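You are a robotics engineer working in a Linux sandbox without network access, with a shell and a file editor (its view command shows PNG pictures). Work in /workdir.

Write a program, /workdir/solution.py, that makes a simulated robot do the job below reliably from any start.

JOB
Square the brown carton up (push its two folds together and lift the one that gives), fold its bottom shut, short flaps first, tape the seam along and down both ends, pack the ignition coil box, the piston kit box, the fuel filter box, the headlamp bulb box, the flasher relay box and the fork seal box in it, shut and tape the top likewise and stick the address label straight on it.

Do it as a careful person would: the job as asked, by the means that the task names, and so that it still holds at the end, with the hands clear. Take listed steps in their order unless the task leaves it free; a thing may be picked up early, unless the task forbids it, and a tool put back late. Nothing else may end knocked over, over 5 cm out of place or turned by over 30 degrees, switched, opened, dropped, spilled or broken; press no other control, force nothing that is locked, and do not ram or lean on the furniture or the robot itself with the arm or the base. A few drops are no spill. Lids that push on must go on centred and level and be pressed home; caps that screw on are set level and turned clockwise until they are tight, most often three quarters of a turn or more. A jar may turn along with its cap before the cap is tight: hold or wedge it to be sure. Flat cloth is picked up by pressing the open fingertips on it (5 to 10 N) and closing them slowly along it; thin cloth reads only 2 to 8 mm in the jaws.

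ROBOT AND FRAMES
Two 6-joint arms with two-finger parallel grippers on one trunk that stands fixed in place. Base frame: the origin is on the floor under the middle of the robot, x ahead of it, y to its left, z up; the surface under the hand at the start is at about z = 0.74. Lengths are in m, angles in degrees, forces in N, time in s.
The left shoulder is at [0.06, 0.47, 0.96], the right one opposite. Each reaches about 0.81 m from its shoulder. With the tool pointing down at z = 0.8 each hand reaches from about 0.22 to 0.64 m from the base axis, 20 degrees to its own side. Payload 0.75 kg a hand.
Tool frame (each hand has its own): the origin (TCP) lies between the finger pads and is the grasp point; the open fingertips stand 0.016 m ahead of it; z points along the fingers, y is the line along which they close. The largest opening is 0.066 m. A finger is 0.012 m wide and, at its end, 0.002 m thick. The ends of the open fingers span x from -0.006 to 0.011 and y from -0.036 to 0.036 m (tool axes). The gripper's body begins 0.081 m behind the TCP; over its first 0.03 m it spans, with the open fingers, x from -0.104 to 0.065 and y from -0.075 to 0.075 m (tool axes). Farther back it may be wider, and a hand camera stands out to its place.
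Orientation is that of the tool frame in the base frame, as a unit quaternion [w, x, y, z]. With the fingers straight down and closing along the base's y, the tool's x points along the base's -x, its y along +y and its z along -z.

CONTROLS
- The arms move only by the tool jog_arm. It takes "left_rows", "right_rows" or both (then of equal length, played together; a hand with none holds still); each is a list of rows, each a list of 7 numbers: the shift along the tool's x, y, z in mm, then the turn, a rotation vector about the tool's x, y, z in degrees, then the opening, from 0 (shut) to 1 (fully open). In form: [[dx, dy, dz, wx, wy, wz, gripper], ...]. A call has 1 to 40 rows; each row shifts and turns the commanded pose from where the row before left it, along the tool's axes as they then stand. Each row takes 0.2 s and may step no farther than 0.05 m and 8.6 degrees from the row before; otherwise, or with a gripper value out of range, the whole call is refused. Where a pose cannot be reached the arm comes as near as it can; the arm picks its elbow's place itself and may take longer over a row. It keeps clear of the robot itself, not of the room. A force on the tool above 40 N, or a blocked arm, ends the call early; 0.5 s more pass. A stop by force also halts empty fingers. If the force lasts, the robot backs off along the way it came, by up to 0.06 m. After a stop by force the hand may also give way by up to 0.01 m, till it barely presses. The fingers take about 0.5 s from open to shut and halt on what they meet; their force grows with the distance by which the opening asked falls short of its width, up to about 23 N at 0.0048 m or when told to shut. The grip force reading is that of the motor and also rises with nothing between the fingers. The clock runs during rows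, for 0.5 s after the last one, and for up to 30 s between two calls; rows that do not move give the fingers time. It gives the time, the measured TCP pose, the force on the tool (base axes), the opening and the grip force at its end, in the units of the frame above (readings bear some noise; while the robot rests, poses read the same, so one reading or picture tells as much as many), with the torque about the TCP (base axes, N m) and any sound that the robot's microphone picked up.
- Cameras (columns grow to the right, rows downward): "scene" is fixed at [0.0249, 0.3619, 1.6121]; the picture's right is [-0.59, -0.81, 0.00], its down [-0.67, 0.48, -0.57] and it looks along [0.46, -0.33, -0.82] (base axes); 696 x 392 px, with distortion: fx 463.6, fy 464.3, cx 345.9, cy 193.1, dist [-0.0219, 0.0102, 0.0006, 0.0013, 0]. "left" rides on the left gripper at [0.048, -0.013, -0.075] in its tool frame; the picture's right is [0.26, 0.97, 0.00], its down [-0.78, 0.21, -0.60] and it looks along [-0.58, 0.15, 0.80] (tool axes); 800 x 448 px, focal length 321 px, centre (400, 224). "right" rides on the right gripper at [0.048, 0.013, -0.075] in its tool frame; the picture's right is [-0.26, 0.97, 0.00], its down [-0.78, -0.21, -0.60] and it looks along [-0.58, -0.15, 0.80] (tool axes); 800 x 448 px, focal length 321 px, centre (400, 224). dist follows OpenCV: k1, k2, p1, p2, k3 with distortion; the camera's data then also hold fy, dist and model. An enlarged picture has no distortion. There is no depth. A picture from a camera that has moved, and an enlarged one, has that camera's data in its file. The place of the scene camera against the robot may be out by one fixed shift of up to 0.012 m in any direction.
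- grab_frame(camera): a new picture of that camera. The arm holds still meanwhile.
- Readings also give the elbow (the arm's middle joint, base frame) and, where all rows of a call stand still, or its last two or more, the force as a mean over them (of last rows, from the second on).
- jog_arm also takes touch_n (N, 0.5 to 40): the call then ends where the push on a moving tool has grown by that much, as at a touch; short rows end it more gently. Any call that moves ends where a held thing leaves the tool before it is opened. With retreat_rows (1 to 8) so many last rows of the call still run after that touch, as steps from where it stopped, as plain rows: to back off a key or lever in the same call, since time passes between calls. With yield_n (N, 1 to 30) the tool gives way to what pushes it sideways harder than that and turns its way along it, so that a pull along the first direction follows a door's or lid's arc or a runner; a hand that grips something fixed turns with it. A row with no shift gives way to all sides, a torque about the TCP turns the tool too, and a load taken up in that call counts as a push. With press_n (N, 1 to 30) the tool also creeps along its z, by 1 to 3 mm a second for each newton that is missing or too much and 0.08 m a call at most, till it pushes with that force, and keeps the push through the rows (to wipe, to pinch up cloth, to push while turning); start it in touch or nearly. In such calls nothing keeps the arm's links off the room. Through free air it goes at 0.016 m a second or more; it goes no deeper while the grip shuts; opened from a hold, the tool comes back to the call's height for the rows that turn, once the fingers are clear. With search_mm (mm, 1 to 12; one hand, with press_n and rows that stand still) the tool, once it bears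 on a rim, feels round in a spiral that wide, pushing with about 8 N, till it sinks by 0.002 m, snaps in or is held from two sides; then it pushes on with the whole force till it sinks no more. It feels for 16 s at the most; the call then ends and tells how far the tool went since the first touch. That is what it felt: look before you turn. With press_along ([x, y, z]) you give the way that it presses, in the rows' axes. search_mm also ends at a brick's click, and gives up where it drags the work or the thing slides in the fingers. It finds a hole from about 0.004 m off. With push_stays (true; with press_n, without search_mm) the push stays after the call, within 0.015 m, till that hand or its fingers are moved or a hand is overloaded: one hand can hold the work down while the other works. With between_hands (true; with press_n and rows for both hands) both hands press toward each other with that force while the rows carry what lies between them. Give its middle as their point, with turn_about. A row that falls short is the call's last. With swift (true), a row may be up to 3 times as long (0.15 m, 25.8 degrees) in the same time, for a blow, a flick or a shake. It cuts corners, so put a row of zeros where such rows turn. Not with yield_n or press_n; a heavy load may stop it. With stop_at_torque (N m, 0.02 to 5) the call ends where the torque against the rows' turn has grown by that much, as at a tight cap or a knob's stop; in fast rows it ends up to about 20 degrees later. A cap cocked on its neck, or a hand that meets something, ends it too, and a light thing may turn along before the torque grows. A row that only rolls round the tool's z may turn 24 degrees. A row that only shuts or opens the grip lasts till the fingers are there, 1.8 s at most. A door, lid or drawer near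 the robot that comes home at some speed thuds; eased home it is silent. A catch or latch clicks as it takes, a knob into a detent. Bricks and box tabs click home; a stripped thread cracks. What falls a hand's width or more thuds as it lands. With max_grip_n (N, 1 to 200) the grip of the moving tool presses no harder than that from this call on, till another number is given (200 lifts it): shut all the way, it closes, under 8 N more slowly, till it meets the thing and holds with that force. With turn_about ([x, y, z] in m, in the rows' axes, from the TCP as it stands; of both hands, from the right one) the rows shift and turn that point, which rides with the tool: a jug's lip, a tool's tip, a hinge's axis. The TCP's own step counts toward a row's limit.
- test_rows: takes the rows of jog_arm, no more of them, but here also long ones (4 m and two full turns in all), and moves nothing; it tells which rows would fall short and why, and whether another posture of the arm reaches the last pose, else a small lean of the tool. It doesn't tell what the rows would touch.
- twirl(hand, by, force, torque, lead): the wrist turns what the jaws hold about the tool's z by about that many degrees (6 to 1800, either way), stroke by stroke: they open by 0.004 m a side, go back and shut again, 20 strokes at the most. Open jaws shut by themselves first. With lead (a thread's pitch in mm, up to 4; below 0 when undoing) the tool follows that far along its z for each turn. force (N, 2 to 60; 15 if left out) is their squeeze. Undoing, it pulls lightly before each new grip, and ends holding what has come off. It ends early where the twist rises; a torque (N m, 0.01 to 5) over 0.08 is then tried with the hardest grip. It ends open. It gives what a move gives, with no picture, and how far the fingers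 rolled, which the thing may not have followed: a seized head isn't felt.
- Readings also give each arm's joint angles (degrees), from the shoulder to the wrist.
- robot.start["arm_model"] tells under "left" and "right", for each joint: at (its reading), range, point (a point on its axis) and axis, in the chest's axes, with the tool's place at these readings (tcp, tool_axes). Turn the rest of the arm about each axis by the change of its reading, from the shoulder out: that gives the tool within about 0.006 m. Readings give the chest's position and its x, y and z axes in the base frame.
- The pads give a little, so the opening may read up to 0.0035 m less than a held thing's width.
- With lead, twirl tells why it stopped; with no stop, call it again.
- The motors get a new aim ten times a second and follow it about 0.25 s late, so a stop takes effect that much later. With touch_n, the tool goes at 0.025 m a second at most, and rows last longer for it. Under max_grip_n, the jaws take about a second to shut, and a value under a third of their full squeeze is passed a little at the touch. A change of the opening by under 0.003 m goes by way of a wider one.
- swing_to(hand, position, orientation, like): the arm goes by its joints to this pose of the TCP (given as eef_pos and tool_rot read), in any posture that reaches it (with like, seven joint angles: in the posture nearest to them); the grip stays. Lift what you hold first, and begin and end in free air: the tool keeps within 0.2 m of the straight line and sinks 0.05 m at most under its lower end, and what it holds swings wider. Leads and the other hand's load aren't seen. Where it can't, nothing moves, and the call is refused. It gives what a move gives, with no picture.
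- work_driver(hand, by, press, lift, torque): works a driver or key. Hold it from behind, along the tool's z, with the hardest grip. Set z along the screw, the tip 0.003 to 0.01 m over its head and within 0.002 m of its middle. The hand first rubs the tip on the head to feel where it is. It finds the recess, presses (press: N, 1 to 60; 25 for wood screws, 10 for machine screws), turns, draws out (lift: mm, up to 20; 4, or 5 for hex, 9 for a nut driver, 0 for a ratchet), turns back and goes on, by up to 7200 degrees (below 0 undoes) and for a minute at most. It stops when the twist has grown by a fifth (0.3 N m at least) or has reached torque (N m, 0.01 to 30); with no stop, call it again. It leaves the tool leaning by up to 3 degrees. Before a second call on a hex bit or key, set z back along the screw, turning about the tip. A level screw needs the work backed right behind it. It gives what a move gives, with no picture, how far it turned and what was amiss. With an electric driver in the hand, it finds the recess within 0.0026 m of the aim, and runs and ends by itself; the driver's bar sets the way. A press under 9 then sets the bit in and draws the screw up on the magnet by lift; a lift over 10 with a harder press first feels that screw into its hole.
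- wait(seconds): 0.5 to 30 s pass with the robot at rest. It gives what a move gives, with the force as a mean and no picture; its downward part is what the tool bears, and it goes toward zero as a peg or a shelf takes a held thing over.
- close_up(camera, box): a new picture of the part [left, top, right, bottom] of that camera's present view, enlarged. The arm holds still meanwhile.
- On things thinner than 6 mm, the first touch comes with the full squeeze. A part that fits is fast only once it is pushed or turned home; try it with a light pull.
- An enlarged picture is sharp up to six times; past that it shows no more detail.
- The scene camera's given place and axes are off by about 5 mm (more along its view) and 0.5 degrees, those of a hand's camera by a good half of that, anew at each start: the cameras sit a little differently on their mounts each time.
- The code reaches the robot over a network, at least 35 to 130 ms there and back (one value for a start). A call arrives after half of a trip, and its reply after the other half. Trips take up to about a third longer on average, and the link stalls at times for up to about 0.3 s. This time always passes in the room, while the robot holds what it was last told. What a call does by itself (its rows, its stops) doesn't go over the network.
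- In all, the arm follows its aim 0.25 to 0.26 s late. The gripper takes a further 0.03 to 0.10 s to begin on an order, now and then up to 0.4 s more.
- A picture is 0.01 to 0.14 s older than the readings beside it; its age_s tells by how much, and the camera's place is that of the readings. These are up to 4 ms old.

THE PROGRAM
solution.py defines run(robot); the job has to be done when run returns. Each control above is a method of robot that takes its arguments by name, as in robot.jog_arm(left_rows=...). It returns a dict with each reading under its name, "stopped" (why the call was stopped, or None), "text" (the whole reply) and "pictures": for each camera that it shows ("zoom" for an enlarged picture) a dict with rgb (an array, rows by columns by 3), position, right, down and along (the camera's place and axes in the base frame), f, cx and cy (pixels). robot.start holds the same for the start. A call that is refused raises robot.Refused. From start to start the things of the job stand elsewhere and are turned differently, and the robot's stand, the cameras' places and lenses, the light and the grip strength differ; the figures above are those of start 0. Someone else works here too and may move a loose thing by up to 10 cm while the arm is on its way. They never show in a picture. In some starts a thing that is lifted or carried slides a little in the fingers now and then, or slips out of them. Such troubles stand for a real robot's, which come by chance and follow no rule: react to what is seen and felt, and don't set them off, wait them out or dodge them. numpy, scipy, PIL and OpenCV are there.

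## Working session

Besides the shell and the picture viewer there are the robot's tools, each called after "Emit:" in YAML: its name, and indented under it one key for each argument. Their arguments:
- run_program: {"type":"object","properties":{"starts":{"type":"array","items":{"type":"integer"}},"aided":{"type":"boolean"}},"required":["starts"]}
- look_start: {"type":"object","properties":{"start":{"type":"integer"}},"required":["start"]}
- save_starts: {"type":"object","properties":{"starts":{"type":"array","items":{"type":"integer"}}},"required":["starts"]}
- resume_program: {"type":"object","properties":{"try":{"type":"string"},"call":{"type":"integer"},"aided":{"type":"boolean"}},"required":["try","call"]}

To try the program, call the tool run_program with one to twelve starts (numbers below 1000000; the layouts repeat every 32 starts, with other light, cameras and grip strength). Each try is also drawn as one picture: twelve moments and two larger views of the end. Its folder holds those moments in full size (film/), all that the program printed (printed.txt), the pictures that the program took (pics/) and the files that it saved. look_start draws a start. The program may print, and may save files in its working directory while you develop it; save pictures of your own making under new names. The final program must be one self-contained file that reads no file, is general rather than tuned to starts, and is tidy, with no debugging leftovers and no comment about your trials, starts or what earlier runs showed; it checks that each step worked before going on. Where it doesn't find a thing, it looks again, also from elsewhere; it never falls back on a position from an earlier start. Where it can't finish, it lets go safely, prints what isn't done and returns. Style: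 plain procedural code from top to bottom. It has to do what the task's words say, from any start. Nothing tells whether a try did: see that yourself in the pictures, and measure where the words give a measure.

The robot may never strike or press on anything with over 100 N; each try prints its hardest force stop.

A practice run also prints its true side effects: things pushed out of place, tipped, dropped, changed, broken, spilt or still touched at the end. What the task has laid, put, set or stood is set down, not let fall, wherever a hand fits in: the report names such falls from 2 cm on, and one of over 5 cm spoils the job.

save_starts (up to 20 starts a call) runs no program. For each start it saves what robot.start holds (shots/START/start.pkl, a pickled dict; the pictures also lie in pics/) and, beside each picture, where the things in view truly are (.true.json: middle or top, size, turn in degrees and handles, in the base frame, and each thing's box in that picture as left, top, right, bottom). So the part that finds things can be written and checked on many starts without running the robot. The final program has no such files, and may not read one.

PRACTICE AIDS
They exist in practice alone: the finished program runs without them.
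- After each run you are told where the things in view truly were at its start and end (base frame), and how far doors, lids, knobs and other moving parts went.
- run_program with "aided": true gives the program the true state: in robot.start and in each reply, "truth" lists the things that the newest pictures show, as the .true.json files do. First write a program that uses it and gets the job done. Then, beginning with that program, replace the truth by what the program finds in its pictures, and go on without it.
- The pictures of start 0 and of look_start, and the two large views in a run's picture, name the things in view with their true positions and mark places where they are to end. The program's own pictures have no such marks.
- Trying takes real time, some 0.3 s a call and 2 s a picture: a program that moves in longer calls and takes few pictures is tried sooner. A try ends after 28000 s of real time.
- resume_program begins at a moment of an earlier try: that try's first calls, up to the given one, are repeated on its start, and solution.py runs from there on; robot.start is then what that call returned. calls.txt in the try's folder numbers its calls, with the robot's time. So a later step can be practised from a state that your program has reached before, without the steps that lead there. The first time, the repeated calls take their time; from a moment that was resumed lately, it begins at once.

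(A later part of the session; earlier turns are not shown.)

Emit:
run_program:
  starts: [89,93,127,90,64,67,69,72,75,78]

```text
start 89: the program ran to its end; ended at 1349 s after 667 calls; force stops 0; side effects: none; picture: runs/099_start89/film.png
truly, at the start (base frame, m): brown carton middle [0.46, 0.05, 0.742], turned -90.0 degrees; ignition coil box middle [0.533, 0.363, 0.764], turned -83.0 degrees; brown carton inside top [0.415, 0.05, 0.818], turned -90.0 degrees; piston kit box middle [0.345, 0.358, 0.765], turned -81.0 degrees; fuel filter box middle [0.437, 0.364, 0.762], turned -88.0 degrees; headlamp bulb box middle [0.447, 0.254, 0.763], turned -82.0 degrees; flasher relay box middle [0.543, 0.253, 0.763], turned -89.0 degrees; fork seal box middle [0.355, 0.253, 0.756], turned -87.0 degrees; address label middle [0.504, -0.473, 0.815], turned -76.0 degrees; brown carton back bottom flap middle [0.371, -0.1, 0.751], turned to 0.0 degrees (shut 90.0, open 0.0); brown carton front bottom flap middle [0.371, 0.05, 0.742], turned to 0.0 degrees (shut 90.0, open 0.0); brown carton left bottom flap middle [0.375, 0.085, 0.748], turned to 0.0 degrees (shut 90.0, open 0.0); brown carton back wall middle [0.46, -0.1, 0.751], turned to 178.0 degrees (shut 90.0, open 0.0); brown carton left wall middle [0.46, 0.085, 0.748], turned to 2.0 degrees (shut 90.0, open 0.0); order tray middle [0.442, 0.309, 0.746], turned -85.0 degrees; brown carton back top flap middle [0.549, -0.1, 0.751], turned to 0.0 degrees (shut 90.0, open 0.0)
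truly, at the end (base frame, m): brown carton middle [0.434, 0.02, 0.792], turned -34.0 degrees; address label middle [0.375, -0.067, 0.845], turned -124.0 degrees; order tray middle [0.442, 0.309, 0.746], turned -85.0 degrees; red tape gun middle [0.468, -0.29, 0.769], turned 9.0 degrees; brown carton back top flap middle [0.374, -0.079, 0.843], turned to 90.0 degrees (shut 90.0, open 0.0); brown carton back wall middle [0.353, -0.111, 0.792], turned to 92.4 degrees (shut 90.0, open 0.0); label feeder middle [0.529, -0.467, 0.777], turned -76.0 degrees; new pad pin middle [0.537, 0.508, 0.766], turned 35.0 degrees; brown carton right wall middle [0.486, -0.108, 0.792], turned to 87.6 degrees (shut 90.0, open 0.0); brown carton left top flap middle [0.333, -0.003, 0.839], turned to 89.9 degrees (shut 90.0, open 0.0); brown carton back bottom flap middle [0.374, -0.079, 0.742], turned to 90.0 degrees (shut 90.0, open 0.0); brown carton front top flap middle [0.413, -0.012, 0.843], turned to 90.3 degrees (shut 90.0, open 0.0); brown carton left wall middle [0.301, 0.017, 0.792], turned to 87.6 degrees (shut 90.0, open 0.0); new brake pad middle [0.6, 0.485, 0.783], turned -90.0 degrees; pad holder middle [0.575, 0.51, 0.753], turned -90.0 degrees; new brake pad middle [0.6, 0.535, 0.783], turned -90.0 degrees
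truly, parts that move: brown carton back bottom flap turns from 90 (shut) to 0 (open) degrees: 0 at the start, -1.7 to 90.3 on the way, 90 at the end; brown carton front bottom flap turns from 90 (shut) to 0 (open) degrees: 0 at the start, -0.7 to 90.5 on the way, 90 at the end; brown carton left bottom flap turns from 90 (shut) to 0 (open) degrees: 0 at the start, 0 to 134.1 on the way, 89.7 at the end; brown carton back wall turns from 90 (shut) to 0 (open) degrees: 178 at the start, 45 to 178 on the way, 92.4 at the end; brown carton left wall turns from 90 (shut) to 0 (open) degrees: 2 at the start, 2 to 91 on the way, 87.6 at the end; brown carton back top flap turns from 90 (shut) to 0 (open) degrees: 0 at the start, -1.3 to 90.3 on the way, 90 at the end; brown carton left top flap turns from 90 (shut) to 0 (open) degrees: 0 at the start, -0.6 to 127.8 on the way, 89.9 at the end; brown carton front top flap turns from 90 (shut) to 0 (open) degrees: 0 at the start, -1.9 to 90.5 on the way, 90.3 at the end
The carton is packed, taped and labelled.

start 93: the program ran to its end; ended at 1166 s after 580 calls; force stops 0; side effects: none; picture: runs/099_start93/film.png
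truly, at the start (base frame, m): brown carton middle [0.46, 0.05, 0.742], turned -90.0 degrees; ignition coil box middle [0.538, 0.336, 0.764], turned -89.0 degrees; brown carton inside top [0.415, 0.05, 0.818], turned -90.0 degrees; piston kit box middle [0.351, 0.351, 0.765], turned -87.0 degrees; fuel filter box middle [0.443, 0.347, 0.762], turned -94.0 degrees; headlamp bulb box middle [0.442, 0.237, 0.763], turned -88.0 degrees; flasher relay box middle [0.537, 0.226, 0.763], turned -95.0 degrees; fork seal box middle [0.35, 0.245, 0.756], turned -93.0 degrees; address label middle [0.447, -0.463, 0.815], turned -115.0 degrees; brown carton back bottom flap middle [0.371, -0.1, 0.751], turned to 0.0 degrees (shut 90.0, open 0.0); order tray middle [0.443, 0.292, 0.746], turned -91.0 degrees; brown carton back wall middle [0.46, -0.1, 0.751], turned to 178.0 degrees (shut 90.0, open 0.0); brown carton front bottom flap middle [0.371, 0.05, 0.742], turned to 0.0 degrees (shut 90.0, open 0.0); brown carton left bottom flap middle [0.375, 0.085, 0.748], turned to 0.0 degrees (shut 90.0, open 0.0); brown carton left wall middle [0.46, 0.085, 0.748], turned to 2.0 degrees (shut 90.0, open 0.0); brown carton back top flap middle [0.549, -0.1, 0.751], turned to 0.0 degrees (shut 90.0, open 0.0)
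truly, at the end (base frame, m): brown carton middle [0.432, 0.015, 0.792], turned -35.0 degrees; piston kit box middle [0.461, -0.049, 0.768], turned -125.0 degrees; fuel filter box middle [0.415, -0.11, 0.765], turned -126.0 degrees; fork seal box middle [0.374, -0.059, 0.797], turned -125.0 degrees; address label middle [0.447, -0.463, 0.815], turned -115.0 degrees; red tape gun middle [0.371, -0.259, 0.787], turned -6.0 degrees; brown carton back top flap middle [0.365, -0.088, 0.866], turned to 53.0 degrees (shut 90.0, open 0.0); order tray middle [0.442, 0.299, 0.746], turned -90.0 degrees; label feeder middle [0.47, -0.474, 0.777], turned -115.0 degrees; brown carton back wall middle [0.347, -0.113, 0.792], turned to 92.0 degrees (shut 90.0, open 0.0); brown carton right top flap middle [0.449, -0.092, 0.84], turned to 88.6 degrees (shut 90.0, open 0.0); new pad pin middle [0.537, 0.508, 0.766], turned 35.0 degrees; brown carton right wall middle [0.48, -0.113, 0.792], turned to 88.0 degrees (shut 90.0, open 0.0); brown carton left top flap middle [0.33, -0.005, 0.84], turned to 88.6 degrees (shut 90.0, open 0.0); brown carton front top flap middle [0.414, -0.009, 0.866], turned to 52.8 degrees (shut 90.0, open 0.0); brown carton left wall middle [0.298, 0.016, 0.792], turned to 88.0 degrees (shut 90.0, open 0.0)
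truly, parts that move: brown carton back bottom flap turns from 90 (shut) to 0 (open) degrees: 0 at the start, -1.7 to 90.3 on the way, 90 at the end; brown carton back wall turns from 90 (shut) to 0 (open) degrees: 178 at the start, 45 to 178 on the way, 92 at the end; brown carton front bottom flap turns from 90 (shut) to 0 (open) degrees: 0 at the start, -0.7 to 90.5 on the way, 90 at the end; brown carton left bottom flap turns from 90 (shut) to 0 (open) degrees: 0 at the start, 0 to 132.5 on the way, 89.7 at the end; brown carton left wall turns from 90 (shut) to 0 (open) degrees: 2 at the start, 2 to 135 on the way, 88 at the end; brown carton back top flap turns from 90 (shut) to 0 (open) degrees: 0 at the start, -1.4 to 90.3 on the way, 53 at the end; brown carton left top flap turns from 90 (shut) to 0 (open) degrees: 0 at the start, 0 to 109.2 on the way, 88.6 at the end; brown carton front top flap turns from 90 (shut) to 0 (open) degrees: 0 at the start, -1.5 to 90.3 on the way, 52.8 at the end
The tape gun is not back in its place: the tape gun is not found.
Stopped: the tape gun is not found.
Not done: tape its top, stick the label on straight, see that the tray is in its place.

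start 127: the program ran to its end; ended at 1457 s after 756 calls; force stops 0; side effects: none; picture: runs/099_start127/film.png
truly, at the start (base frame, m): brown carton middle [0.434, -0.045, 0.742], turned -88.0 degrees; ignition coil box middle [0.492, 0.26, 0.764], turned -85.0 degrees; brown carton inside top [0.389, -0.047, 0.818], turned -88.0 degrees; piston kit box middle [0.305, 0.263, 0.765], turned -83.0 degrees; fuel filter box middle [0.397, 0.265, 0.762], turned -90.0 degrees; headlamp bulb box middle [0.403, 0.155, 0.763], turned -84.0 degrees; flasher relay box middle [0.498, 0.15, 0.763], turned -91.0 degrees; fork seal box middle [0.31, 0.157, 0.756], turned -89.0 degrees; address label middle [0.488, -0.571, 0.815], turned -101.0 degrees; order tray middle [0.4, 0.21, 0.746], turned -87.0 degrees; brown carton back bottom flap middle [0.35, -0.198, 0.751], turned to 0.0 degrees (shut 90.0, open 0.0); brown carton front bottom flap middle [0.345, -0.049, 0.742], turned to 0.0 degrees (shut 90.0, open 0.0); brown carton left bottom flap middle [0.347, -0.013, 0.748], turned to 0.0 degrees (shut 90.0, open 0.0); brown carton back wall middle [0.439, -0.195, 0.751], turned to 178.0 degrees (shut 90.0, open 0.0); brown carton left wall middle [0.432, -0.01, 0.748], turned to 2.0 degrees (shut 90.0, open 0.0); new pad pin middle [0.487, 0.408, 0.766], turned 35.0 degrees
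truly, at the end (base frame, m): brown carton middle [0.437, 0.011, 0.792], turned -36.0 degrees; address label middle [0.37, -0.072, 0.845], turned -127.0 degrees; red tape gun middle [0.382, -0.387, 0.769], turned 4.0 degrees; rusty pad pin middle [0.533, 0.554, 0.921], turned -105.0 degrees; new pad pin middle [0.487, 0.412, 0.766], turned 1.0 degrees; order tray middle [0.403, 0.205, 0.746], turned -89.0 degrees; brown carton back top flap middle [0.373, -0.085, 0.843], turned to 90.0 degrees (shut 90.0, open 0.0); brown carton back wall middle [0.351, -0.116, 0.792], turned to 92.5 degrees (shut 90.0, open 0.0); worn brake pad middle [0.533, 0.553, 0.907], turned -105.0 degrees; worn brake pad middle [0.537, 0.567, 0.907], turned 75.0 degrees; brown carton right top flap middle [0.452, -0.097, 0.839], turned to 89.9 degrees (shut 90.0, open 0.0); new brake pad middle [0.55, 0.389, 0.783], turned -90.0 degrees; pad holder middle [0.525, 0.414, 0.753], turned -89.0 degrees; new brake pad middle [0.55, 0.44, 0.783], turned -90.0 degrees; brown carton right wall middle [0.484, -0.119, 0.792], turned to 87.5 degrees (shut 90.0, open 0.0); brown carton left top flap middle [0.335, -0.007, 0.839], turned to 89.9 degrees (shut 90.0, open 0.0)
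truly, parts that move: brown carton back bottom flap turns from 90 (shut) to 0 (open) degrees: 0 at the start, -1.7 to 90.3 on the way, 90 at the end; brown carton front bottom flap turns from 90 (shut) to 0 (open) degrees: 0 at the start, -3 to 90.4 on the way, 90 at the end; brown carton left bottom flap turns from 90 (shut) to 0 (open) degrees: 0 at the start, 0 to 129.8 on the way, 89.7 at the end; brown carton back wall turns from 90 (shut) to 0 (open) degrees: 178 at the start, 45 to 178 on the way, 92.5 at the end; brown carton left wall turns from 90 (shut) to 0 (open) degrees: 2 at the start, 2 to 135 on the way, 87.5 at the end; brown carton back top flap turns from 90 (shut) to 0 (open) degrees: 0 at the start, -1.3 to 90.3 on the way, 90 at the end; brown carton left top flap turns from 90 (shut) to 0 (open) degrees: 0 at the start, 0 to 124.8 on the way, 89.9 at the end; brown carton front top flap turns from 90 (shut) to 0 (open) degrees: 0 at the start, -1.7 to 90.3 on the way, 90.3 at the end
The carton is packed, taped and labelled.

start 90: the program ran to its end; ended at 1545 s after 796 calls; force stops 0; side effects: none; picture: runs/099_start90/film.png
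truly, at the start (base frame, m): brown carton middle [0.36, -0.015, 0.742], turned -94.0 degrees; ignition coil box middle [0.482, 0.293, 0.764], turned -92.0 degrees; brown carton inside top [0.315, -0.011, 0.818], turned -94.0 degrees; piston kit box middle [0.297, 0.32, 0.765], turned -90.0 degrees; fuel filter box middle [0.388, 0.31, 0.762], turned -97.0 degrees; headlamp bulb box middle [0.38, 0.2, 0.763], turned -91.0 degrees; flasher relay box middle [0.474, 0.183, 0.763], turned -98.0 degrees; fork seal box middle [0.289, 0.214, 0.756], turned -96.0 degrees; address label middle [0.496, -0.523, 0.815], turned -99.0 degrees; order tray middle [0.384, 0.255, 0.746], turned -94.0 degrees; brown carton back wall middle [0.349, -0.164, 0.751], turned to 178.0 degrees (shut 90.0, open 0.0); brown carton left wall middle [0.363, 0.02, 0.748], turned to 2.0 degrees (shut 90.0, open 0.0); brown carton back bottom flap middle [0.26, -0.158, 0.751], turned to 0.0 degrees (shut 90.0, open 0.0); brown carton back top flap middle [0.437, -0.171, 0.751], turned to 0.0 degrees (shut 90.0, open 0.0); brown carton front bottom flap middle [0.271, -0.008, 0.742], turned to 0.0 degrees (shut 90.0, open 0.0); brown carton left bottom flap middle [0.278, 0.027, 0.748], turned to 0.0 degrees (shut 90.0, open 0.0)
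truly, at the end (base frame, m): brown carton middle [0.428, 0.013, 0.792], turned -33.0 degrees; address label middle [0.367, -0.072, 0.845], turned -124.0 degrees; red tape gun middle [0.388, -0.347, 0.769], turned -1.0 degrees; order tray middle [0.387, 0.255, 0.746], turned -92.0 degrees; brown carton back top flap middle [0.367, -0.085, 0.843], turned to 90.1 degrees (shut 90.0, open 0.0); brown carton back wall middle [0.346, -0.117, 0.792], turned to 91.2 degrees (shut 90.0, open 0.0); new pad pin middle [0.487, 0.458, 0.766], turned 35.0 degrees; brown carton right top flap middle [0.448, -0.093, 0.839], turned to 89.9 degrees (shut 90.0, open 0.0); rusty pad pin middle [0.533, 0.604, 0.921], turned -105.0 degrees; worn brake pad middle [0.533, 0.603, 0.907], turned -105.0 degrees; new brake pad middle [0.55, 0.435, 0.783], turned -90.0 degrees; label feeder middle [0.522, -0.527, 0.777], turned -99.0 degrees; pad holder middle [0.525, 0.46, 0.753], turned -90.0 degrees; brown carton left top flap middle [0.326, -0.011, 0.839], turned to 89.9 degrees (shut 90.0, open 0.0); worn brake pad middle [0.537, 0.617, 0.907], turned 75.0 degrees; new brake pad middle [0.55, 0.485, 0.783], turned -90.0 degrees
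truly, parts that move: brown carton back wall turns from 90 (shut) to 0 (open) degrees: 178 at the start, 45 to 178 on the way, 91.2 at the end; brown carton left wall turns from 90 (shut) to 0 (open) degrees: 2 at the start, 2 to 91.1 on the way, 88.8 at the end; brown carton back bottom flap turns from 90 (shut) to 0 (open) degrees: 0 at the start, -1.7 to 90.3 on the way, 90 at the end; brown carton back top flap turns from 90 (shut) to 0 (open) degrees: 0 at the start, -1.5 to 90.3 on the way, 90.1 at the end; brown carton front bottom flap turns from 90 (shut) to 0 (open) degrees: 0 at the start, -1.3 to 90.5 on the way, 90 at the end; brown carton left bottom flap turns from 90 (shut) to 0 (open) degrees: 0 at the start, 0 to 134.7 on the way, 89.7 at the end; brown carton left top flap turns from 90 (shut) to 0 (open) degrees: 0 at the start, 0 to 126.6 on the way, 89.9 at the end; brown carton front top flap turns from 90 (shut) to 0 (open) degrees: 0 at the start, -1.7 to 90.4 on the way, 90.3 at the end
The carton is packed, taped and labelled.

start 64: the program ran to its end; ended at 1330 s after 654 calls; force stops 0; side effects: none; picture: runs/099_start64/film.png
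truly, at the start (base frame, m): brown carton middle [0.494, 0.052, 0.742], turned -93.0 degrees; ignition coil box middle [0.557, 0.345, 0.764], turned -90.0 degrees; brown carton inside top [0.45, 0.055, 0.818], turned -93.0 degrees; piston kit box middle [0.37, 0.365, 0.765], turned -88.0 degrees; fuel filter box middle [0.462, 0.358, 0.762], turned -95.0 degrees; headlamp bulb box middle [0.458, 0.248, 0.763], turned -89.0 degrees; flasher relay box middle [0.552, 0.235, 0.763], turned -96.0 degrees; fork seal box middle [0.366, 0.259, 0.756], turned -94.0 degrees; address label middle [0.454, -0.464, 0.815], turned -107.0 degrees; brown carton back bottom flap middle [0.396, -0.092, 0.751], turned to 0.0 degrees (shut 90.0, open 0.0); brown carton back wall middle [0.485, -0.098, 0.751], turned to 178.0 degrees (shut 90.0, open 0.0); brown carton front bottom flap middle [0.405, 0.057, 0.742], turned to 0.0 degrees (shut 90.0, open 0.0); brown carton left bottom flap middle [0.411, 0.092, 0.748], turned to 0.0 degrees (shut 90.0, open 0.0); order tray middle [0.46, 0.303, 0.746], turned -92.0 degrees; brown carton left wall middle [0.496, 0.087, 0.748], turned to 2.0 degrees (shut 90.0, open 0.0); red tape gun middle [0.425, -0.278, 0.769], turned 3.0 degrees
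truly, at the end (base frame, m): brown carton middle [0.43, 0.009, 0.792], turned -35.0 degrees; address label middle [0.364, -0.079, 0.845], turned -126.0 degrees; red tape gun middle [0.423, -0.278, 0.769], turned 3.0 degrees; label feeder middle [0.479, -0.471, 0.777], turned -107.0 degrees; order tray middle [0.46, 0.303, 0.746], turned -92.0 degrees; brown carton back top flap middle [0.368, -0.088, 0.843], turned to 90.0 degrees (shut 90.0, open 0.0); brown carton back wall middle [0.346, -0.12, 0.792], turned to 91.5 degrees (shut 90.0, open 0.0); brown carton right top flap middle [0.448, -0.098, 0.839], turned to 89.9 degrees (shut 90.0, open 0.0); new pad pin middle [0.537, 0.508, 0.766], turned 35.0 degrees; brown carton right wall middle [0.48, -0.119, 0.792], turned to 88.5 degrees (shut 90.0, open 0.0); brown carton left top flap middle [0.328, -0.013, 0.839], turned to 89.9 degrees (shut 90.0, open 0.0); brown carton back bottom flap middle [0.368, -0.088, 0.742], turned to 90.0 degrees (shut 90.0, open 0.0); brown carton front top flap middle [0.409, -0.023, 0.843], turned to 90.3 degrees (shut 90.0, open 0.0); brown carton left wall middle [0.296, 0.008, 0.792], turned to 88.5 degrees (shut 90.0, open 0.0); rusty pad pin middle [0.583, 0.654, 0.921], turned -105.0 degrees; new brake pad middle [0.6, 0.485, 0.783], turned -90.0 degrees
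truly, parts that move: brown carton back bottom flap turns from 90 (shut) to 0 (open) degrees: 0 at the start, -1.7 to 90.3 on the way, 90 at the end; brown carton back wall turns from 90 (shut) to 0 (open) degrees: 178 at the start, 45 to 178 on the way, 91.5 at the end; brown carton front bottom flap turns from 90 (shut) to 0 (open) degrees: 0 at the start, -0.5 to 90.5 on the way, 90 at the end; brown carton left bottom flap turns from 90 (shut) to 0 (open) degrees: 0 at the start, 0 to 134.8 on the way, 89.7 at the end; brown carton left wall turns from 90 (shut) to 0 (open) degrees: 2 at the start, 2 to 135 on the way, 88.5 at the end; brown carton left top flap turns from 90 (shut) to 0 (open) degrees: 0 at the start, 0 to 125.8 on the way, 89.9 at the end; brown carton front top flap turns from 90 (shut) to 0 (open) degrees: 0 at the start, -1.5 to 90.4 on the way, 90.3 at the end; brown carton back top flap turns from 90 (shut) to 0 (open) degrees: 0 at the start, -1.7 to 90.3 on the way, 90 at the end
The carton is packed, taped and labelled.

start 67: the program ran to its end; ended at 640 s after 318 calls; force stops 0; side effects: none; picture: runs/099_start67/film.png
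truly, at the start (base frame, m): brown carton middle [0.426, 0.034, 0.742], turned -91.0 degrees; ignition coil box middle [0.537, 0.35, 0.764], turned -94.0 degrees; brown carton inside top [0.382, 0.035, 0.818], turned -91.0 degrees; piston kit box middle [0.353, 0.382, 0.765], turned -92.0 degrees; fuel filter box middle [0.444, 0.37, 0.762], turned -99.0 degrees; headlamp bulb box middle [0.433, 0.26, 0.763], turned -93.0 degrees; flasher relay box middle [0.526, 0.241, 0.763], turned -100.0 degrees; fork seal box middle [0.342, 0.276, 0.756], turned -98.0 degrees; address label middle [0.415, -0.481, 0.815], turned -84.0 degrees; brown carton back bottom flap middle [0.334, -0.113, 0.751], turned to 0.0 degrees (shut 90.0, open 0.0); brown carton front bottom flap middle [0.338, 0.036, 0.742], turned to 0.0 degrees (shut 90.0, open 0.0); brown carton back wall middle [0.423, -0.116, 0.751], turned to 178.0 degrees (shut 90.0, open 0.0); brown carton left bottom flap middle [0.342, 0.071, 0.748], turned to 0.0 degrees (shut 90.0, open 0.0); brown carton left wall middle [0.427, 0.069, 0.748], turned to 2.0 degrees (shut 90.0, open 0.0); order tray middle [0.438, 0.315, 0.746], turned -96.0 degrees; brown carton back top flap middle [0.512, -0.118, 0.751], turned to 0.0 degrees (shut 90.0, open 0.0)
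truly, at the end (base frame, m): brown carton middle [0.4, -0.047, 0.853], turned -93.0 degrees; ignition coil box middle [0.537, 0.35, 0.764], turned -94.0 degrees; brown carton inside top [0.353, -0.122, 0.857], turned -93.0 degrees; piston kit box middle [0.353, 0.382, 0.765], turned -92.0 degrees; fuel filter box middle [0.444, 0.37, 0.762], turned -99.0 degrees; headlamp bulb box middle [0.433, 0.26, 0.763], turned -93.0 degrees; flasher relay box middle [0.526, 0.241, 0.763], turned -100.0 degrees; fork seal box middle [0.342, 0.276, 0.756], turned -98.0 degrees; address label middle [0.415, -0.481, 0.815], turned -84.0 degrees; brown carton back wall middle [0.394, -0.201, 0.854], turned to 92.5 degrees (shut 90.0, open 0.0); brown carton back bottom flap middle [0.345, -0.16, 0.852], turned to 90.0 degrees (shut 90.0, open 0.0); brown carton left bottom flap middle [0.351, -0.117, 0.927], turned to 90.0 degrees (shut 90.0, open 0.0); brown carton left wall middle [0.397, -0.119, 0.965], turned to 87.5 degrees (shut 90.0, open 0.0); brown carton back top flap middle [0.482, -0.205, 0.854], turned to -0.7 degrees (shut 90.0, open 0.0); red tape gun middle [0.426, -0.328, 0.769], turned -1.0 degrees; label feeder middle [0.441, -0.478, 0.777], turned -84.0 degrees
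truly, parts that move: brown carton back bottom flap turns from 90 (shut) to 0 (open) degrees: 0 at the start, -1.7 to 90.3 on the way, 90 at the end; brown carton front bottom flap turns from 90 (shut) to 0 (open) degrees: 0 at the start, -1 to 90.4 on the way, 90.3 at the end; brown carton back wall turns from 90 (shut) to 0 (open) degrees: 178 at the start, 45 to 178 on the way, 92.5 at the end; brown carton left bottom flap turns from 90 (shut) to 0 (open) degrees: 0 at the start, -0.3 to 132.4 on the way, 90 at the end; brown carton left wall turns from 90 (shut) to 0 (open) degrees: 2 at the start, 2 to 90.8 on the way, 87.5 at the end; brown carton back top flap turns from 90 (shut) to 0 (open) degrees: 0 at the start, -0.7 to 1.1 on the way, -0.7 at the end; brown carton left top flap turns from 90 (shut) to 0 (open) degrees: 0 at the start, 0 to 0.1 on the way, 0.1 at the end; brown carton front top flap turns from 90 (shut) to 0 (open) degrees: 0 at the start, 0 to 2.1 on the way, 1.2 at the end
Stopped: the right hand cannot reach [ 0.352 -0.109  0.932].
Not done: turn it over, pack the piston kit box, pack the fuel filter box, pack the flasher relay box, pack the headlamp bulb box, pack the ignition coil box, pack the fork seal box, shut its top, tape its top, stick the label on straight, see that the tray is in its place.

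start 69: the program ran to its end; ended at 1328 s after 679 calls; force stops 0; side effects: none; picture: runs/099_start69/film.png
truly, at the start (base frame, m): brown carton middle [0.41, 0.05, 0.742], turned -90.0 degrees; ignition coil box middle [0.526, 0.341, 0.764], turned -87.0 degrees; brown carton inside top [0.365, 0.05, 0.818], turned -90.0 degrees; piston kit box middle [0.339, 0.352, 0.765], turned -85.0 degrees; fuel filter box middle [0.431, 0.35, 0.762], turned -92.0 degrees; headlamp bulb box middle [0.433, 0.24, 0.763], turned -86.0 degrees; flasher relay box middle [0.528, 0.231, 0.763], turned -93.0 degrees; fork seal box middle [0.34, 0.246, 0.756], turned -91.0 degrees; address label middle [0.455, -0.461, 0.815], turned -93.0 degrees; order tray middle [0.432, 0.295, 0.746], turned -89.0 degrees; brown carton back bottom flap middle [0.321, -0.1, 0.751], turned to 0.0 degrees (shut 90.0, open 0.0); brown carton back wall middle [0.41, -0.1, 0.751], turned to 178.0 degrees (shut 90.0, open 0.0); brown carton front bottom flap middle [0.321, 0.05, 0.742], turned to 0.0 degrees (shut 90.0, open 0.0); brown carton left bottom flap middle [0.325, 0.085, 0.748], turned to 0.0 degrees (shut 90.0, open 0.0); brown carton left wall middle [0.41, 0.085, 0.748], turned to 2.0 degrees (shut 90.0, open 0.0); brown carton back top flap middle [0.499, -0.1, 0.751], turned to 0.0 degrees (shut 90.0, open 0.0)
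truly, at the end (base frame, m): brown carton middle [0.437, 0.013, 0.792], turned -35.0 degrees; address label middle [0.371, -0.07, 0.845], turned -126.0 degrees; red tape gun middle [0.415, -0.285, 0.769], turned -6.0 degrees; order tray middle [0.432, 0.306, 0.746], turned -89.0 degrees; label feeder middle [0.481, -0.462, 0.777], turned -93.0 degrees; brown carton back top flap middle [0.374, -0.084, 0.843], turned to 90.1 degrees (shut 90.0, open 0.0); brown carton back wall middle [0.352, -0.115, 0.792], turned to 91.7 degrees (shut 90.0, open 0.0); new pad pin middle [0.487, 0.508, 0.766], turned 35.0 degrees; brown carton right top flap middle [0.454, -0.094, 0.839], turned to 89.9 degrees (shut 90.0, open 0.0); new brake pad middle [0.55, 0.485, 0.783], turned -90.0 degrees; rusty pad pin middle [0.533, 0.654, 0.921], turned -105.0 degrees; brown carton right wall middle [0.485, -0.115, 0.792], turned to 88.3 degrees (shut 90.0, open 0.0); brown carton left top flap middle [0.334, -0.008, 0.839], turned to 89.9 degrees (shut 90.0, open 0.0); pad holder middle [0.525, 0.51, 0.753], turned -90.0 degrees; brown carton back bottom flap middle [0.374, -0.084, 0.742], turned to 90.0 degrees (shut 90.0, open 0.0); brown carton front top flap middle [0.415, -0.018, 0.843], turned to 90.3 degrees (shut 90.0, open 0.0)
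truly, parts that move: brown carton back bottom flap turns from 90 (shut) to 0 (open) degrees: 0 at the start, -2.9 to 90.3 on the way, 90 at the end; brown carton back wall turns from 90 (shut) to 0 (open) degrees: 178 at the start, 45 to 178 on the way, 91.7 at the end; brown carton front bottom flap turns from 90 (shut) to 0 (open) degrees: 0 at the start, -0.9 to 90.4 on the way, 90 at the end; brown carton left bottom flap turns from 90 (shut) to 0 (open) degrees: 0 at the start, 0 to 133.4 on the way, 89.7 at the end; brown carton left wall turns from 90 (shut) to 0 (open) degrees: 2 at the start, 2 to 135 on the way, 88.3 at the end; brown carton back top flap turns from 90 (shut) to 0 (open) degrees: 0 at the start, -1.3 to 90.3 on the way, 90.1 at the end; brown carton left top flap turns from 90 (shut) to 0 (open) degrees: 0 at the start, 0 to 128.5 on the way, 89.9 at the end; brown carton front top flap turns from 90 (shut) to 0 (open) degrees: 0 at the start, -1.8 to 90.3 on the way, 90.3 at the end
The carton is packed, taped and labelled.

start 72: the program ran to its end; ended at 614 s after 317 calls; force stops 0; side effects: none; picture: runs/099_start72/film.png
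truly, at the start (base frame, m): brown carton middle [0.476, 0.053, 0.742], turned -89.0 degrees; ignition coil box middle [0.539, 0.341, 0.764], turned -90.0 degrees; brown carton inside top [0.431, 0.052, 0.818], turned -89.0 degrees; piston kit box middle [0.352, 0.362, 0.765], turned -88.0 degrees; fuel filter box middle [0.444, 0.355, 0.762], turned -95.0 degrees; headlamp bulb box middle [0.44, 0.245, 0.763], turned -89.0 degrees; flasher relay box middle [0.534, 0.231, 0.763], turned -96.0 degrees; fork seal box middle [0.348, 0.256, 0.756], turned -94.0 degrees; address label middle [0.491, -0.462, 0.815], turned -118.0 degrees; brown carton back bottom flap middle [0.389, -0.098, 0.751], turned to 0.0 degrees (shut 90.0, open 0.0); brown carton front bottom flap middle [0.387, 0.052, 0.742], turned to 0.0 degrees (shut 90.0, open 0.0); brown carton left bottom flap middle [0.39, 0.087, 0.748], turned to 0.0 degrees (shut 90.0, open 0.0); order tray middle [0.442, 0.3, 0.746], turned -92.0 degrees; brown carton back wall middle [0.478, -0.097, 0.751], turned to 178.0 degrees (shut 90.0, open 0.0); brown carton left wall middle [0.475, 0.088, 0.748], turned to 2.0 degrees (shut 90.0, open 0.0); brown carton back top flap middle [0.566, -0.096, 0.751], turned to 0.0 degrees (shut 90.0, open 0.0)
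truly, at the end (base frame, m): brown carton middle [0.406, -0.016, 0.853], turned -127.0 degrees; ignition coil box middle [0.538, 0.342, 0.764], turned -90.0 degrees; brown carton inside top [0.324, -0.051, 0.856], turned -127.0 degrees; piston kit box middle [0.352, 0.362, 0.765], turned -88.0 degrees; fuel filter box middle [0.444, 0.356, 0.762], turned -95.0 degrees; headlamp bulb box middle [0.44, 0.249, 0.763], turned -90.0 degrees; flasher relay box middle [0.535, 0.237, 0.763], turned -93.0 degrees; fork seal box middle [0.348, 0.256, 0.756], turned -94.0 degrees; address label middle [0.491, -0.462, 0.815], turned -118.0 degrees; brown carton back top flap middle [0.385, -0.193, 0.854], turned to -0.7 degrees (shut 90.0, open 0.0); brown carton back wall middle [0.314, -0.139, 0.854], turned to 92.2 degrees (shut 90.0, open 0.0); brown carton left top flap middle [0.43, -0.125, 0.965], turned to 1.1 degrees (shut 90.0, open 0.0); brown carton left wall middle [0.362, -0.074, 0.965], turned to 87.8 degrees (shut 90.0, open 0.0); brown carton back bottom flap middle [0.296, -0.078, 0.852], turned to 90.0 degrees (shut 90.0, open 0.0); brown carton left bottom flap middle [0.325, -0.046, 0.927], turned to 90.0 degrees (shut 90.0, open 0.0); order tray middle [0.442, 0.301, 0.746], turned -92.0 degrees
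truly, parts that move: brown carton back bottom flap turns from 90 (shut) to 0 (open) degrees: 0 at the start, -2.3 to 90.3 on the way, 90 at the end; brown carton front bottom flap turns from 90 (shut) to 0 (open) degrees: 0 at the start, -1.6 to 90.3 on the way, 90.3 at the end; brown carton left bottom flap turns from 90 (shut) to 0 (open) degrees: 0 at the start, 0 to 132.5 on the way, 90 at the end; brown carton back wall turns from 90 (shut) to 0 (open) degrees: 178 at the start, 45 to 178 on the way, 92.2 at the end; brown carton left wall turns from 90 (shut) to 0 (open) degrees: 2 at the start, 2 to 90.9 on the way, 87.8 at the end; brown carton back top flap turns from 90 (shut) to 0 (open) degrees: 0 at the start, -0.7 to 0 on the way, -0.7 at the end; brown carton left top flap turns from 90 (shut) to 0 (open) degrees: 0 at the start, 0 to 1.4 on the way, 1.1 at the end; brown carton front top flap turns from 90 (shut) to 0 (open) degrees: 0 at the start, -0.2 to 1.2 on the way, 1.1 at the end
Stopped: the right hand cannot reach [ 0.352 -0.109  0.932].
Not done: turn it over, pack the piston kit box, pack the fuel filter box, pack the flasher relay box, pack the headlamp bulb box, pack the ignition coil box, pack the fork seal box, shut its top, tape its top, stick the label on straight, see that the tray is in its place.

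start 75: the program ran to its end; ended at 1292 s after 662 calls; force stops 0; side effects: none; picture: runs/099_start75/film.png
truly, at the start (base frame, m): brown carton middle [0.414, 0.055, 0.742], turned -92.0 degrees; ignition coil box middle [0.559, 0.359, 0.764], turned -86.0 degrees; brown carton inside top [0.37, 0.057, 0.818], turned -92.0 degrees; piston kit box middle [0.372, 0.367, 0.765], turned -84.0 degrees; fuel filter box middle [0.464, 0.366, 0.762], turned -91.0 degrees; headlamp bulb box middle [0.467, 0.256, 0.763], turned -85.0 degrees; flasher relay box middle [0.562, 0.249, 0.763], turned -92.0 degrees; fork seal box middle [0.375, 0.261, 0.756], turned -90.0 degrees; address label middle [0.469, -0.467, 0.815], turned -86.0 degrees; order tray middle [0.465, 0.311, 0.746], turned -88.0 degrees; brown carton back bottom flap middle [0.32, -0.092, 0.751], turned to 0.0 degrees (shut 90.0, open 0.0); brown carton front bottom flap middle [0.325, 0.058, 0.742], turned to 0.0 degrees (shut 90.0, open 0.0); brown carton back wall middle [0.409, -0.095, 0.751], turned to 178.0 degrees (shut 90.0, open 0.0); brown carton left bottom flap middle [0.33, 0.093, 0.748], turned to 0.0 degrees (shut 90.0, open 0.0); brown carton left wall middle [0.415, 0.09, 0.748], turned to 2.0 degrees (shut 90.0, open 0.0); brown carton back top flap middle [0.498, -0.098, 0.751], turned to 0.0 degrees (shut 90.0, open 0.0)
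truly, at the end (base frame, m): brown carton middle [0.427, 0.01, 0.792], turned -35.0 degrees; address label middle [0.362, -0.076, 0.845], turned -126.0 degrees; red tape gun middle [0.434, -0.274, 0.769], turned -8.0 degrees; brown carton back top flap middle [0.365, -0.088, 0.843], turned to 90.0 degrees (shut 90.0, open 0.0); brown carton back wall middle [0.344, -0.119, 0.792], turned to 92.2 degrees (shut 90.0, open 0.0); order tray middle [0.465, 0.311, 0.746], turned -88.0 degrees; label feeder middle [0.495, -0.465, 0.777], turned -86.0 degrees; new pad pin middle [0.537, 0.508, 0.766], turned 35.0 degrees; brown carton right wall middle [0.477, -0.119, 0.792], turned to 87.8 degrees (shut 90.0, open 0.0); brown carton left top flap middle [0.326, -0.011, 0.839], turned to 89.9 degrees (shut 90.0, open 0.0); brown carton front top flap middle [0.405, -0.021, 0.843], turned to 90.3 degrees (shut 90.0, open 0.0); brown carton left wall middle [0.294, 0.01, 0.792], turned to 87.8 degrees (shut 90.0, open 0.0); rusty pad pin middle [0.583, 0.654, 0.921], turned -105.0 degrees; new brake pad middle [0.6, 0.485, 0.783], turned -90.0 degrees; pad holder middle [0.575, 0.51, 0.753], turned -90.0 degrees; worn brake pad middle [0.583, 0.653, 0.907], turned -105.0 degrees
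truly, parts that move: brown carton back bottom flap turns from 90 (shut) to 0 (open) degrees: 0 at the start, -2 to 90.3 on the way, 90 at the end; brown carton front bottom flap turns from 90 (shut) to 0 (open) degrees: 0 at the start, -0.3 to 90.6 on the way, 90 at the end; brown carton back wall turns from 90 (shut) to 0 (open) degrees: 178 at the start, 45.9 to 178 on the way, 92.2 at the end; brown carton left bottom flap turns from 90 (shut) to 0 (open) degrees: 0 at the start, 0 to 131.8 on the way, 89.7 at the end; brown carton left wall turns from 90 (shut) to 0 (open) degrees: 2 at the start, 2 to 89.4 on the way, 87.8 at the end; brown carton back top flap turns from 90 (shut) to 0 (open) degrees: 0 at the start, -1.3 to 90.3 on the way, 90 at the end; brown carton left top flap turns from 90 (shut) to 0 (open) degrees: 0 at the start, 0 to 125.3 on the way, 89.9 at the end; brown carton front top flap turns from 90 (shut) to 0 (open) degrees: 0 at the start, -1.6 to 90.3 on the way, 90.3 at the end
The carton is packed, taped and labelled.

start 78: the program ran to its end; ended at 1333 s after 666 calls; force stops 0; side effects: none; picture: runs/099_start78/film.png
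truly, at the start (base frame, m): brown carton middle [0.48, 0.046, 0.742], turned -103.0 degrees; ignition coil box middle [0.556, 0.347, 0.764], turned -90.0 degrees; brown carton inside top [0.436, 0.056, 0.818], turned -103.0 degrees; piston kit box middle [0.369, 0.369, 0.765], turned -88.0 degrees; fuel filter box middle [0.461, 0.362, 0.762], turned -95.0 degrees; headlamp bulb box middle [0.456, 0.252, 0.763], turned -89.0 degrees; flasher relay box middle [0.551, 0.238, 0.763], turned -96.0 degrees; fork seal box middle [0.365, 0.263, 0.756], turned -94.0 degrees; address label middle [0.51, -0.461, 0.815], turned -105.0 degrees; brown carton back bottom flap middle [0.359, -0.079, 0.751], turned to 0.0 degrees (shut 90.0, open 0.0); brown carton back wall middle [0.445, -0.1, 0.751], turned to 178.0 degrees (shut 90.0, open 0.0); brown carton front bottom flap middle [0.393, 0.066, 0.742], turned to 0.0 degrees (shut 90.0, open 0.0); brown carton left bottom flap middle [0.405, 0.1, 0.748], turned to 0.0 degrees (shut 90.0, open 0.0); brown carton back top flap middle [0.532, -0.12, 0.751], turned to 0.0 degrees (shut 90.0, open 0.0); brown carton left wall middle [0.488, 0.08, 0.748], turned to 2.0 degrees (shut 90.0, open 0.0); order tray middle [0.459, 0.307, 0.746], turned -92.0 degrees
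truly, at the end (base frame, m): brown carton middle [0.44, 0.009, 0.792], turned -36.0 degrees; address label middle [0.373, -0.075, 0.845], turned -126.0 degrees; red tape gun middle [0.444, -0.287, 0.769], turned 10.0 degrees; order tray middle [0.459, 0.307, 0.746], turned -92.0 degrees; brown carton back top flap middle [0.375, -0.087, 0.843], turned to 89.9 degrees (shut 90.0, open 0.0); brown carton back wall middle [0.353, -0.118, 0.792], turned to 91.3 degrees (shut 90.0, open 0.0); brown carton right top flap middle [0.456, -0.098, 0.839], turned to 90.0 degrees (shut 90.0, open 0.0); label feeder middle [0.535, -0.468, 0.777], turned -105.0 degrees; new pad pin middle [0.537, 0.508, 0.766], turned 35.0 degrees; brown carton right wall middle [0.487, -0.119, 0.792], turned to 88.7 degrees (shut 90.0, open 0.0); brown carton left top flap middle [0.337, -0.011, 0.839], turned to 89.9 degrees (shut 90.0, open 0.0); brown carton front top flap middle [0.418, -0.022, 0.843], turned to 90.3 degrees (shut 90.0, open 0.0); brown carton left wall middle [0.305, 0.011, 0.792], turned to 88.7 degrees (shut 90.0, open 0.0); rusty pad pin middle [0.583, 0.654, 0.921], turned -105.0 degrees; new brake pad middle [0.6, 0.485, 0.783], turned -90.0 degrees; pad holder middle [0.575, 0.51, 0.753], turned -90.0 degrees
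truly, parts that move: brown carton back bottom flap turns from 90 (shut) to 0 (open) degrees: 0 at the start, -1.7 to 90.3 on the way, 90 at the end; brown carton back wall turns from 90 (shut) to 0 (open) degrees: 178 at the start, 45.5 to 178 on the way, 91.3 at the end; brown carton front bottom flap turns from 90 (shut) to 0 (open) degrees: 0 at the start, -0.2 to 90.5 on the way, 90 at the end; brown carton left bottom flap turns from 90 (shut) to 0 (open) degrees: 0 at the start, -0.2 to 131.8 on the way, 89.7 at the end; brown carton back top flap turns from 90 (shut) to 0 (open) degrees: 0 at the start, -1.4 to 90.3 on the way, 89.9 at the end; brown carton left wall turns from 90 (shut) to 0 (open) degrees: 2 at the start, 2 to 134.5 on the way, 88.7 at the end; brown carton left top flap turns from 90 (shut) to 0 (open) degrees: 0 at the start, 0 to 126.6 on the way, 89.9 at the end; brown carton front top flap turns from 90 (shut) to 0 (open) degrees: 0 at the start, -2.3 to 90.3 on the way, 90.3 at the end
The carton is packed, taped and labelled.
```

```bash
cd /workdir; for f in on_long_wall turn_over; do sed -n "/^def $f(/,/^def /p" solution.py; done; for s in 67 72; do tail -22 runs/099_start$s/calls.txt | tr '\n' ';'; echo; done; tail -32 runs/099_start93/calls.txt | tr '\n' ';'; ls runs/099_start93/pics | grep png | sort -n | tail -12 | tr '\n' ' '; stat -c '%y %n' runs/08[278]*/{solution.py,printed.txt} runs/099*/printed.txt | cut -c6-19,36-; sed -n "/^def see_gun(/,/^def /p;/^def locate(/,/^def /p" solution.py
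```

```text
def on_long_wall(hand, carton, roll, pitch, out=0.0, lift=0.0):
    """Open fingertips against a long wall; carton is the point between the hands and the carton's axes."""
    side = 1 if hand == 'right' else -1
    K = carton[1] @ turned(EY, roll + 16 * (side > 0))
    return tip(carton[0] + EZ * lift + K[:, 1] * side * (HW + BOARD + 0.006 * abs(sind(pitch)) + out),
               K @ tool([0, -side * cosd(pitch), -sind(pitch)], EZ), 1)


def carry_between_hands(parts, squeeze):
def turn_over():
    """The carton comes to stand beside the tray, where the left hand reaches all of its floor."""
    short = max(0.164 - tray_edge(), 0)
    (rim, B), place = S['carton'], np.array([0.38 - min(0.5 * short, 0.018), 0.027 - short, 134 - min(110 * short, 4)])
    start, end = (rim - EZ * 0.07, B), (np.append(place[:2], S['table'] + BOARD + 0.069), turned(EZ, place[2]))
    aloft = (np.array([0.385, -0.02, 0.93]), turned(EZ, 160))
    carry_between_hands([([(start, 0, 32)], 0.02), ([(shifted(start, EZ * 0.04), 0, 25), (aloft, 14, 0)], 0.08),
                         ([(aloft, roll, 0) for roll in range(30, 181, 30)], 0.1),
                         ([(shifted(end, EZ * 0.06), 180, -25), (shifted(end, EZ * 0.015), 180, -38)], 0.08), ([(end, 180, -38)], 0.03)], 7)
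    S['carton'], S['shear'] = (np.append(place[:2], S['table'] + BOARD + 2 * HH), end[1]), 0
    keep_clear_of_carton()
    slide_carton(place)


def holding_box(name, middle, axes, opening=0, back=0.0):
297 587.6 s swing_to;298 588.4 s swing_to;299 589.9 s jog_arm;300 591.5 s jog_arm;301 592.7 s jog_arm;302 597.0 s jog_arm;303 598.1 s wait;304 598.2 s grab_frame;305 604.3 s jog_arm;306 605.4 s wait;307 605.5 s grab_frame;308 612.3 s jog_arm;309 619.0 s jog_arm;310 620.8 s jog_arm;311 621.6 s jog_arm;312 624.1 s jog_arm;313 625.4 s jog_arm;314 626.7 s jog_arm;315 633.2 s jog_arm;316 634.4 s jog_arm;317 635.8 s jog_arm;318 640.4 s jog_arm;
296 562.5 s swing_to;297 563.2 s swing_to;298 564.8 s jog_arm;299 566.3 s jog_arm;300 567.5 s jog_arm;301 571.6 s jog_arm;302 572.6 s wait;303 572.6 s grab_frame;304 578.2 s jog_arm;305 579.3 s wait;306 579.3 s grab_frame;307 585.9 s jog_arm;308 592.4 s jog_arm;309 594.2 s jog_arm;310 595.0 s jog_arm;311 597.7 s jog_arm;312 598.8 s jog_arm;313 600.2 s jog_arm;314 606.6 s jog_arm;315 607.7 s jog_arm;316 609.1 s jog_arm;317 613.7 s jog_arm;
549 1113.0 s jog_arm;550 1114.4 s jog_arm;551 1115.7 s jog_arm;552 1118.6 s jog_arm;553 1119.5 s jog_arm;554 1121.1 s jog_arm;555 1127.3 s jog_arm;556 1128.4 s wait;557 1128.5 s grab_frame;558 1130.8 s jog_arm;559 1131.9 s wait;560 1132.1 s grab_frame;561 1134.5 s jog_arm;562 1135.6 s wait;563 1135.8 s grab_frame;564 1137.5 s jog_arm;565 1138.6 s wait;566 1138.7 s grab_frame;567 1141.0 s jog_arm;568 1142.2 s wait;569 1142.3 s grab_frame;570 1144.6 s jog_arm;571 1145.7 s wait;572 1145.8 s grab_frame;573 1149.9 s jog_arm;574 1151.1 s wait;575 1151.2 s grab_frame;576 1152.7 s jog_arm;577 1159.5 s jog_arm;578 1160.8 s jog_arm;579 1162.8 s jog_arm;580 1166.0 s jog_arm;540_right.png 558_left.png 561_right.png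 578_left.png 581_right.png 613_right.png 616_right.png 619_right.png 622_right.png 625_right.png 628_right.png 631_right.png 12-23 06:36:07 runs/082_start10/solution.py
12-23 10:18:33 runs/087_start34/solution.py
12-23 11:58:51 runs/088_start34/solution.py
12-23 06:36:08 runs/082_start10/printed.txt
12-23 10:18:33 runs/087_start34/printed.txt
12-23 11:58:52 runs/088_start34/printed.txt
12-23 16:31:42 runs/099_start127/printed.txt
12-23 16:30:03 runs/099_start64/printed.txt
12-23 16:15:44 runs/099_start67/printed.txt
12-23 16:30:06 runs/099_start69/printed.txt
12-23 16:14:46 runs/099_start72/printed.txt
12-23 16:29:26 runs/099_start75/printed.txt
12-23 16:29:53 runs/099_start78/printed.txt
12-23 16:30:15 runs/099_start89/printed.txt
12-23 16:32:16 runs/099_start90/printed.txt
12-23 16:27:07 runs/099_start93/printed.txt
def locate(name, hand, faces=None, count=1, turns=(0,)):
    """Finds a thing again from above, looking from elsewhere if it does not show; gives the point under its middle and its axes."""
    views, last, (kind, length, _, height) = [], S['where'][name], S['size'][name]
    target = np.append(last[:2], S['table'] + height)
    for shift in OTHER_VIEWS:
        views.append(prepare(look_at(hand, target, target + shift + EZ * (0.2 + 0.35 * length))))
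        if len(views) < count:
            continue
        match, place = find_top(views[-count:], name, last, 0.13 + 0.025 * (len(views) - count))
        place[2], found = nearest_turn(place[2], last[2]), match > 1.4
        if faces is not None:
            fits = [fit(views[-count:], kind, lambda x: placed(faces, x), place + [0, 0, turn], [0.003, 0.003, 1],
                        np.array([0.004, 0.004, 2])) for turn in turns]
            covered = [cover([(v, evidence(v, kind)) for v in views[-count:]], placed(faces, x)) for x, _ in fits]
            place, agrees = fits[np.argmax(covered)]
            found = match > 0.8 and agrees > (0.65 if found else 0.8) and (len(turns) == 1 or np.ptp(covered) > 500)
        if found:
            S['where'][name] = place
            return np.append(place[:2], S['table']), turned(EZ, place[2])
    raise Trouble('the %s is not found' % name)


def tray_edge():
def see_gun():
    return locate('tape gun', 'right', GUN + EZ * GUN_MIDDLE, turns=(0, 180))


def see_label():
```

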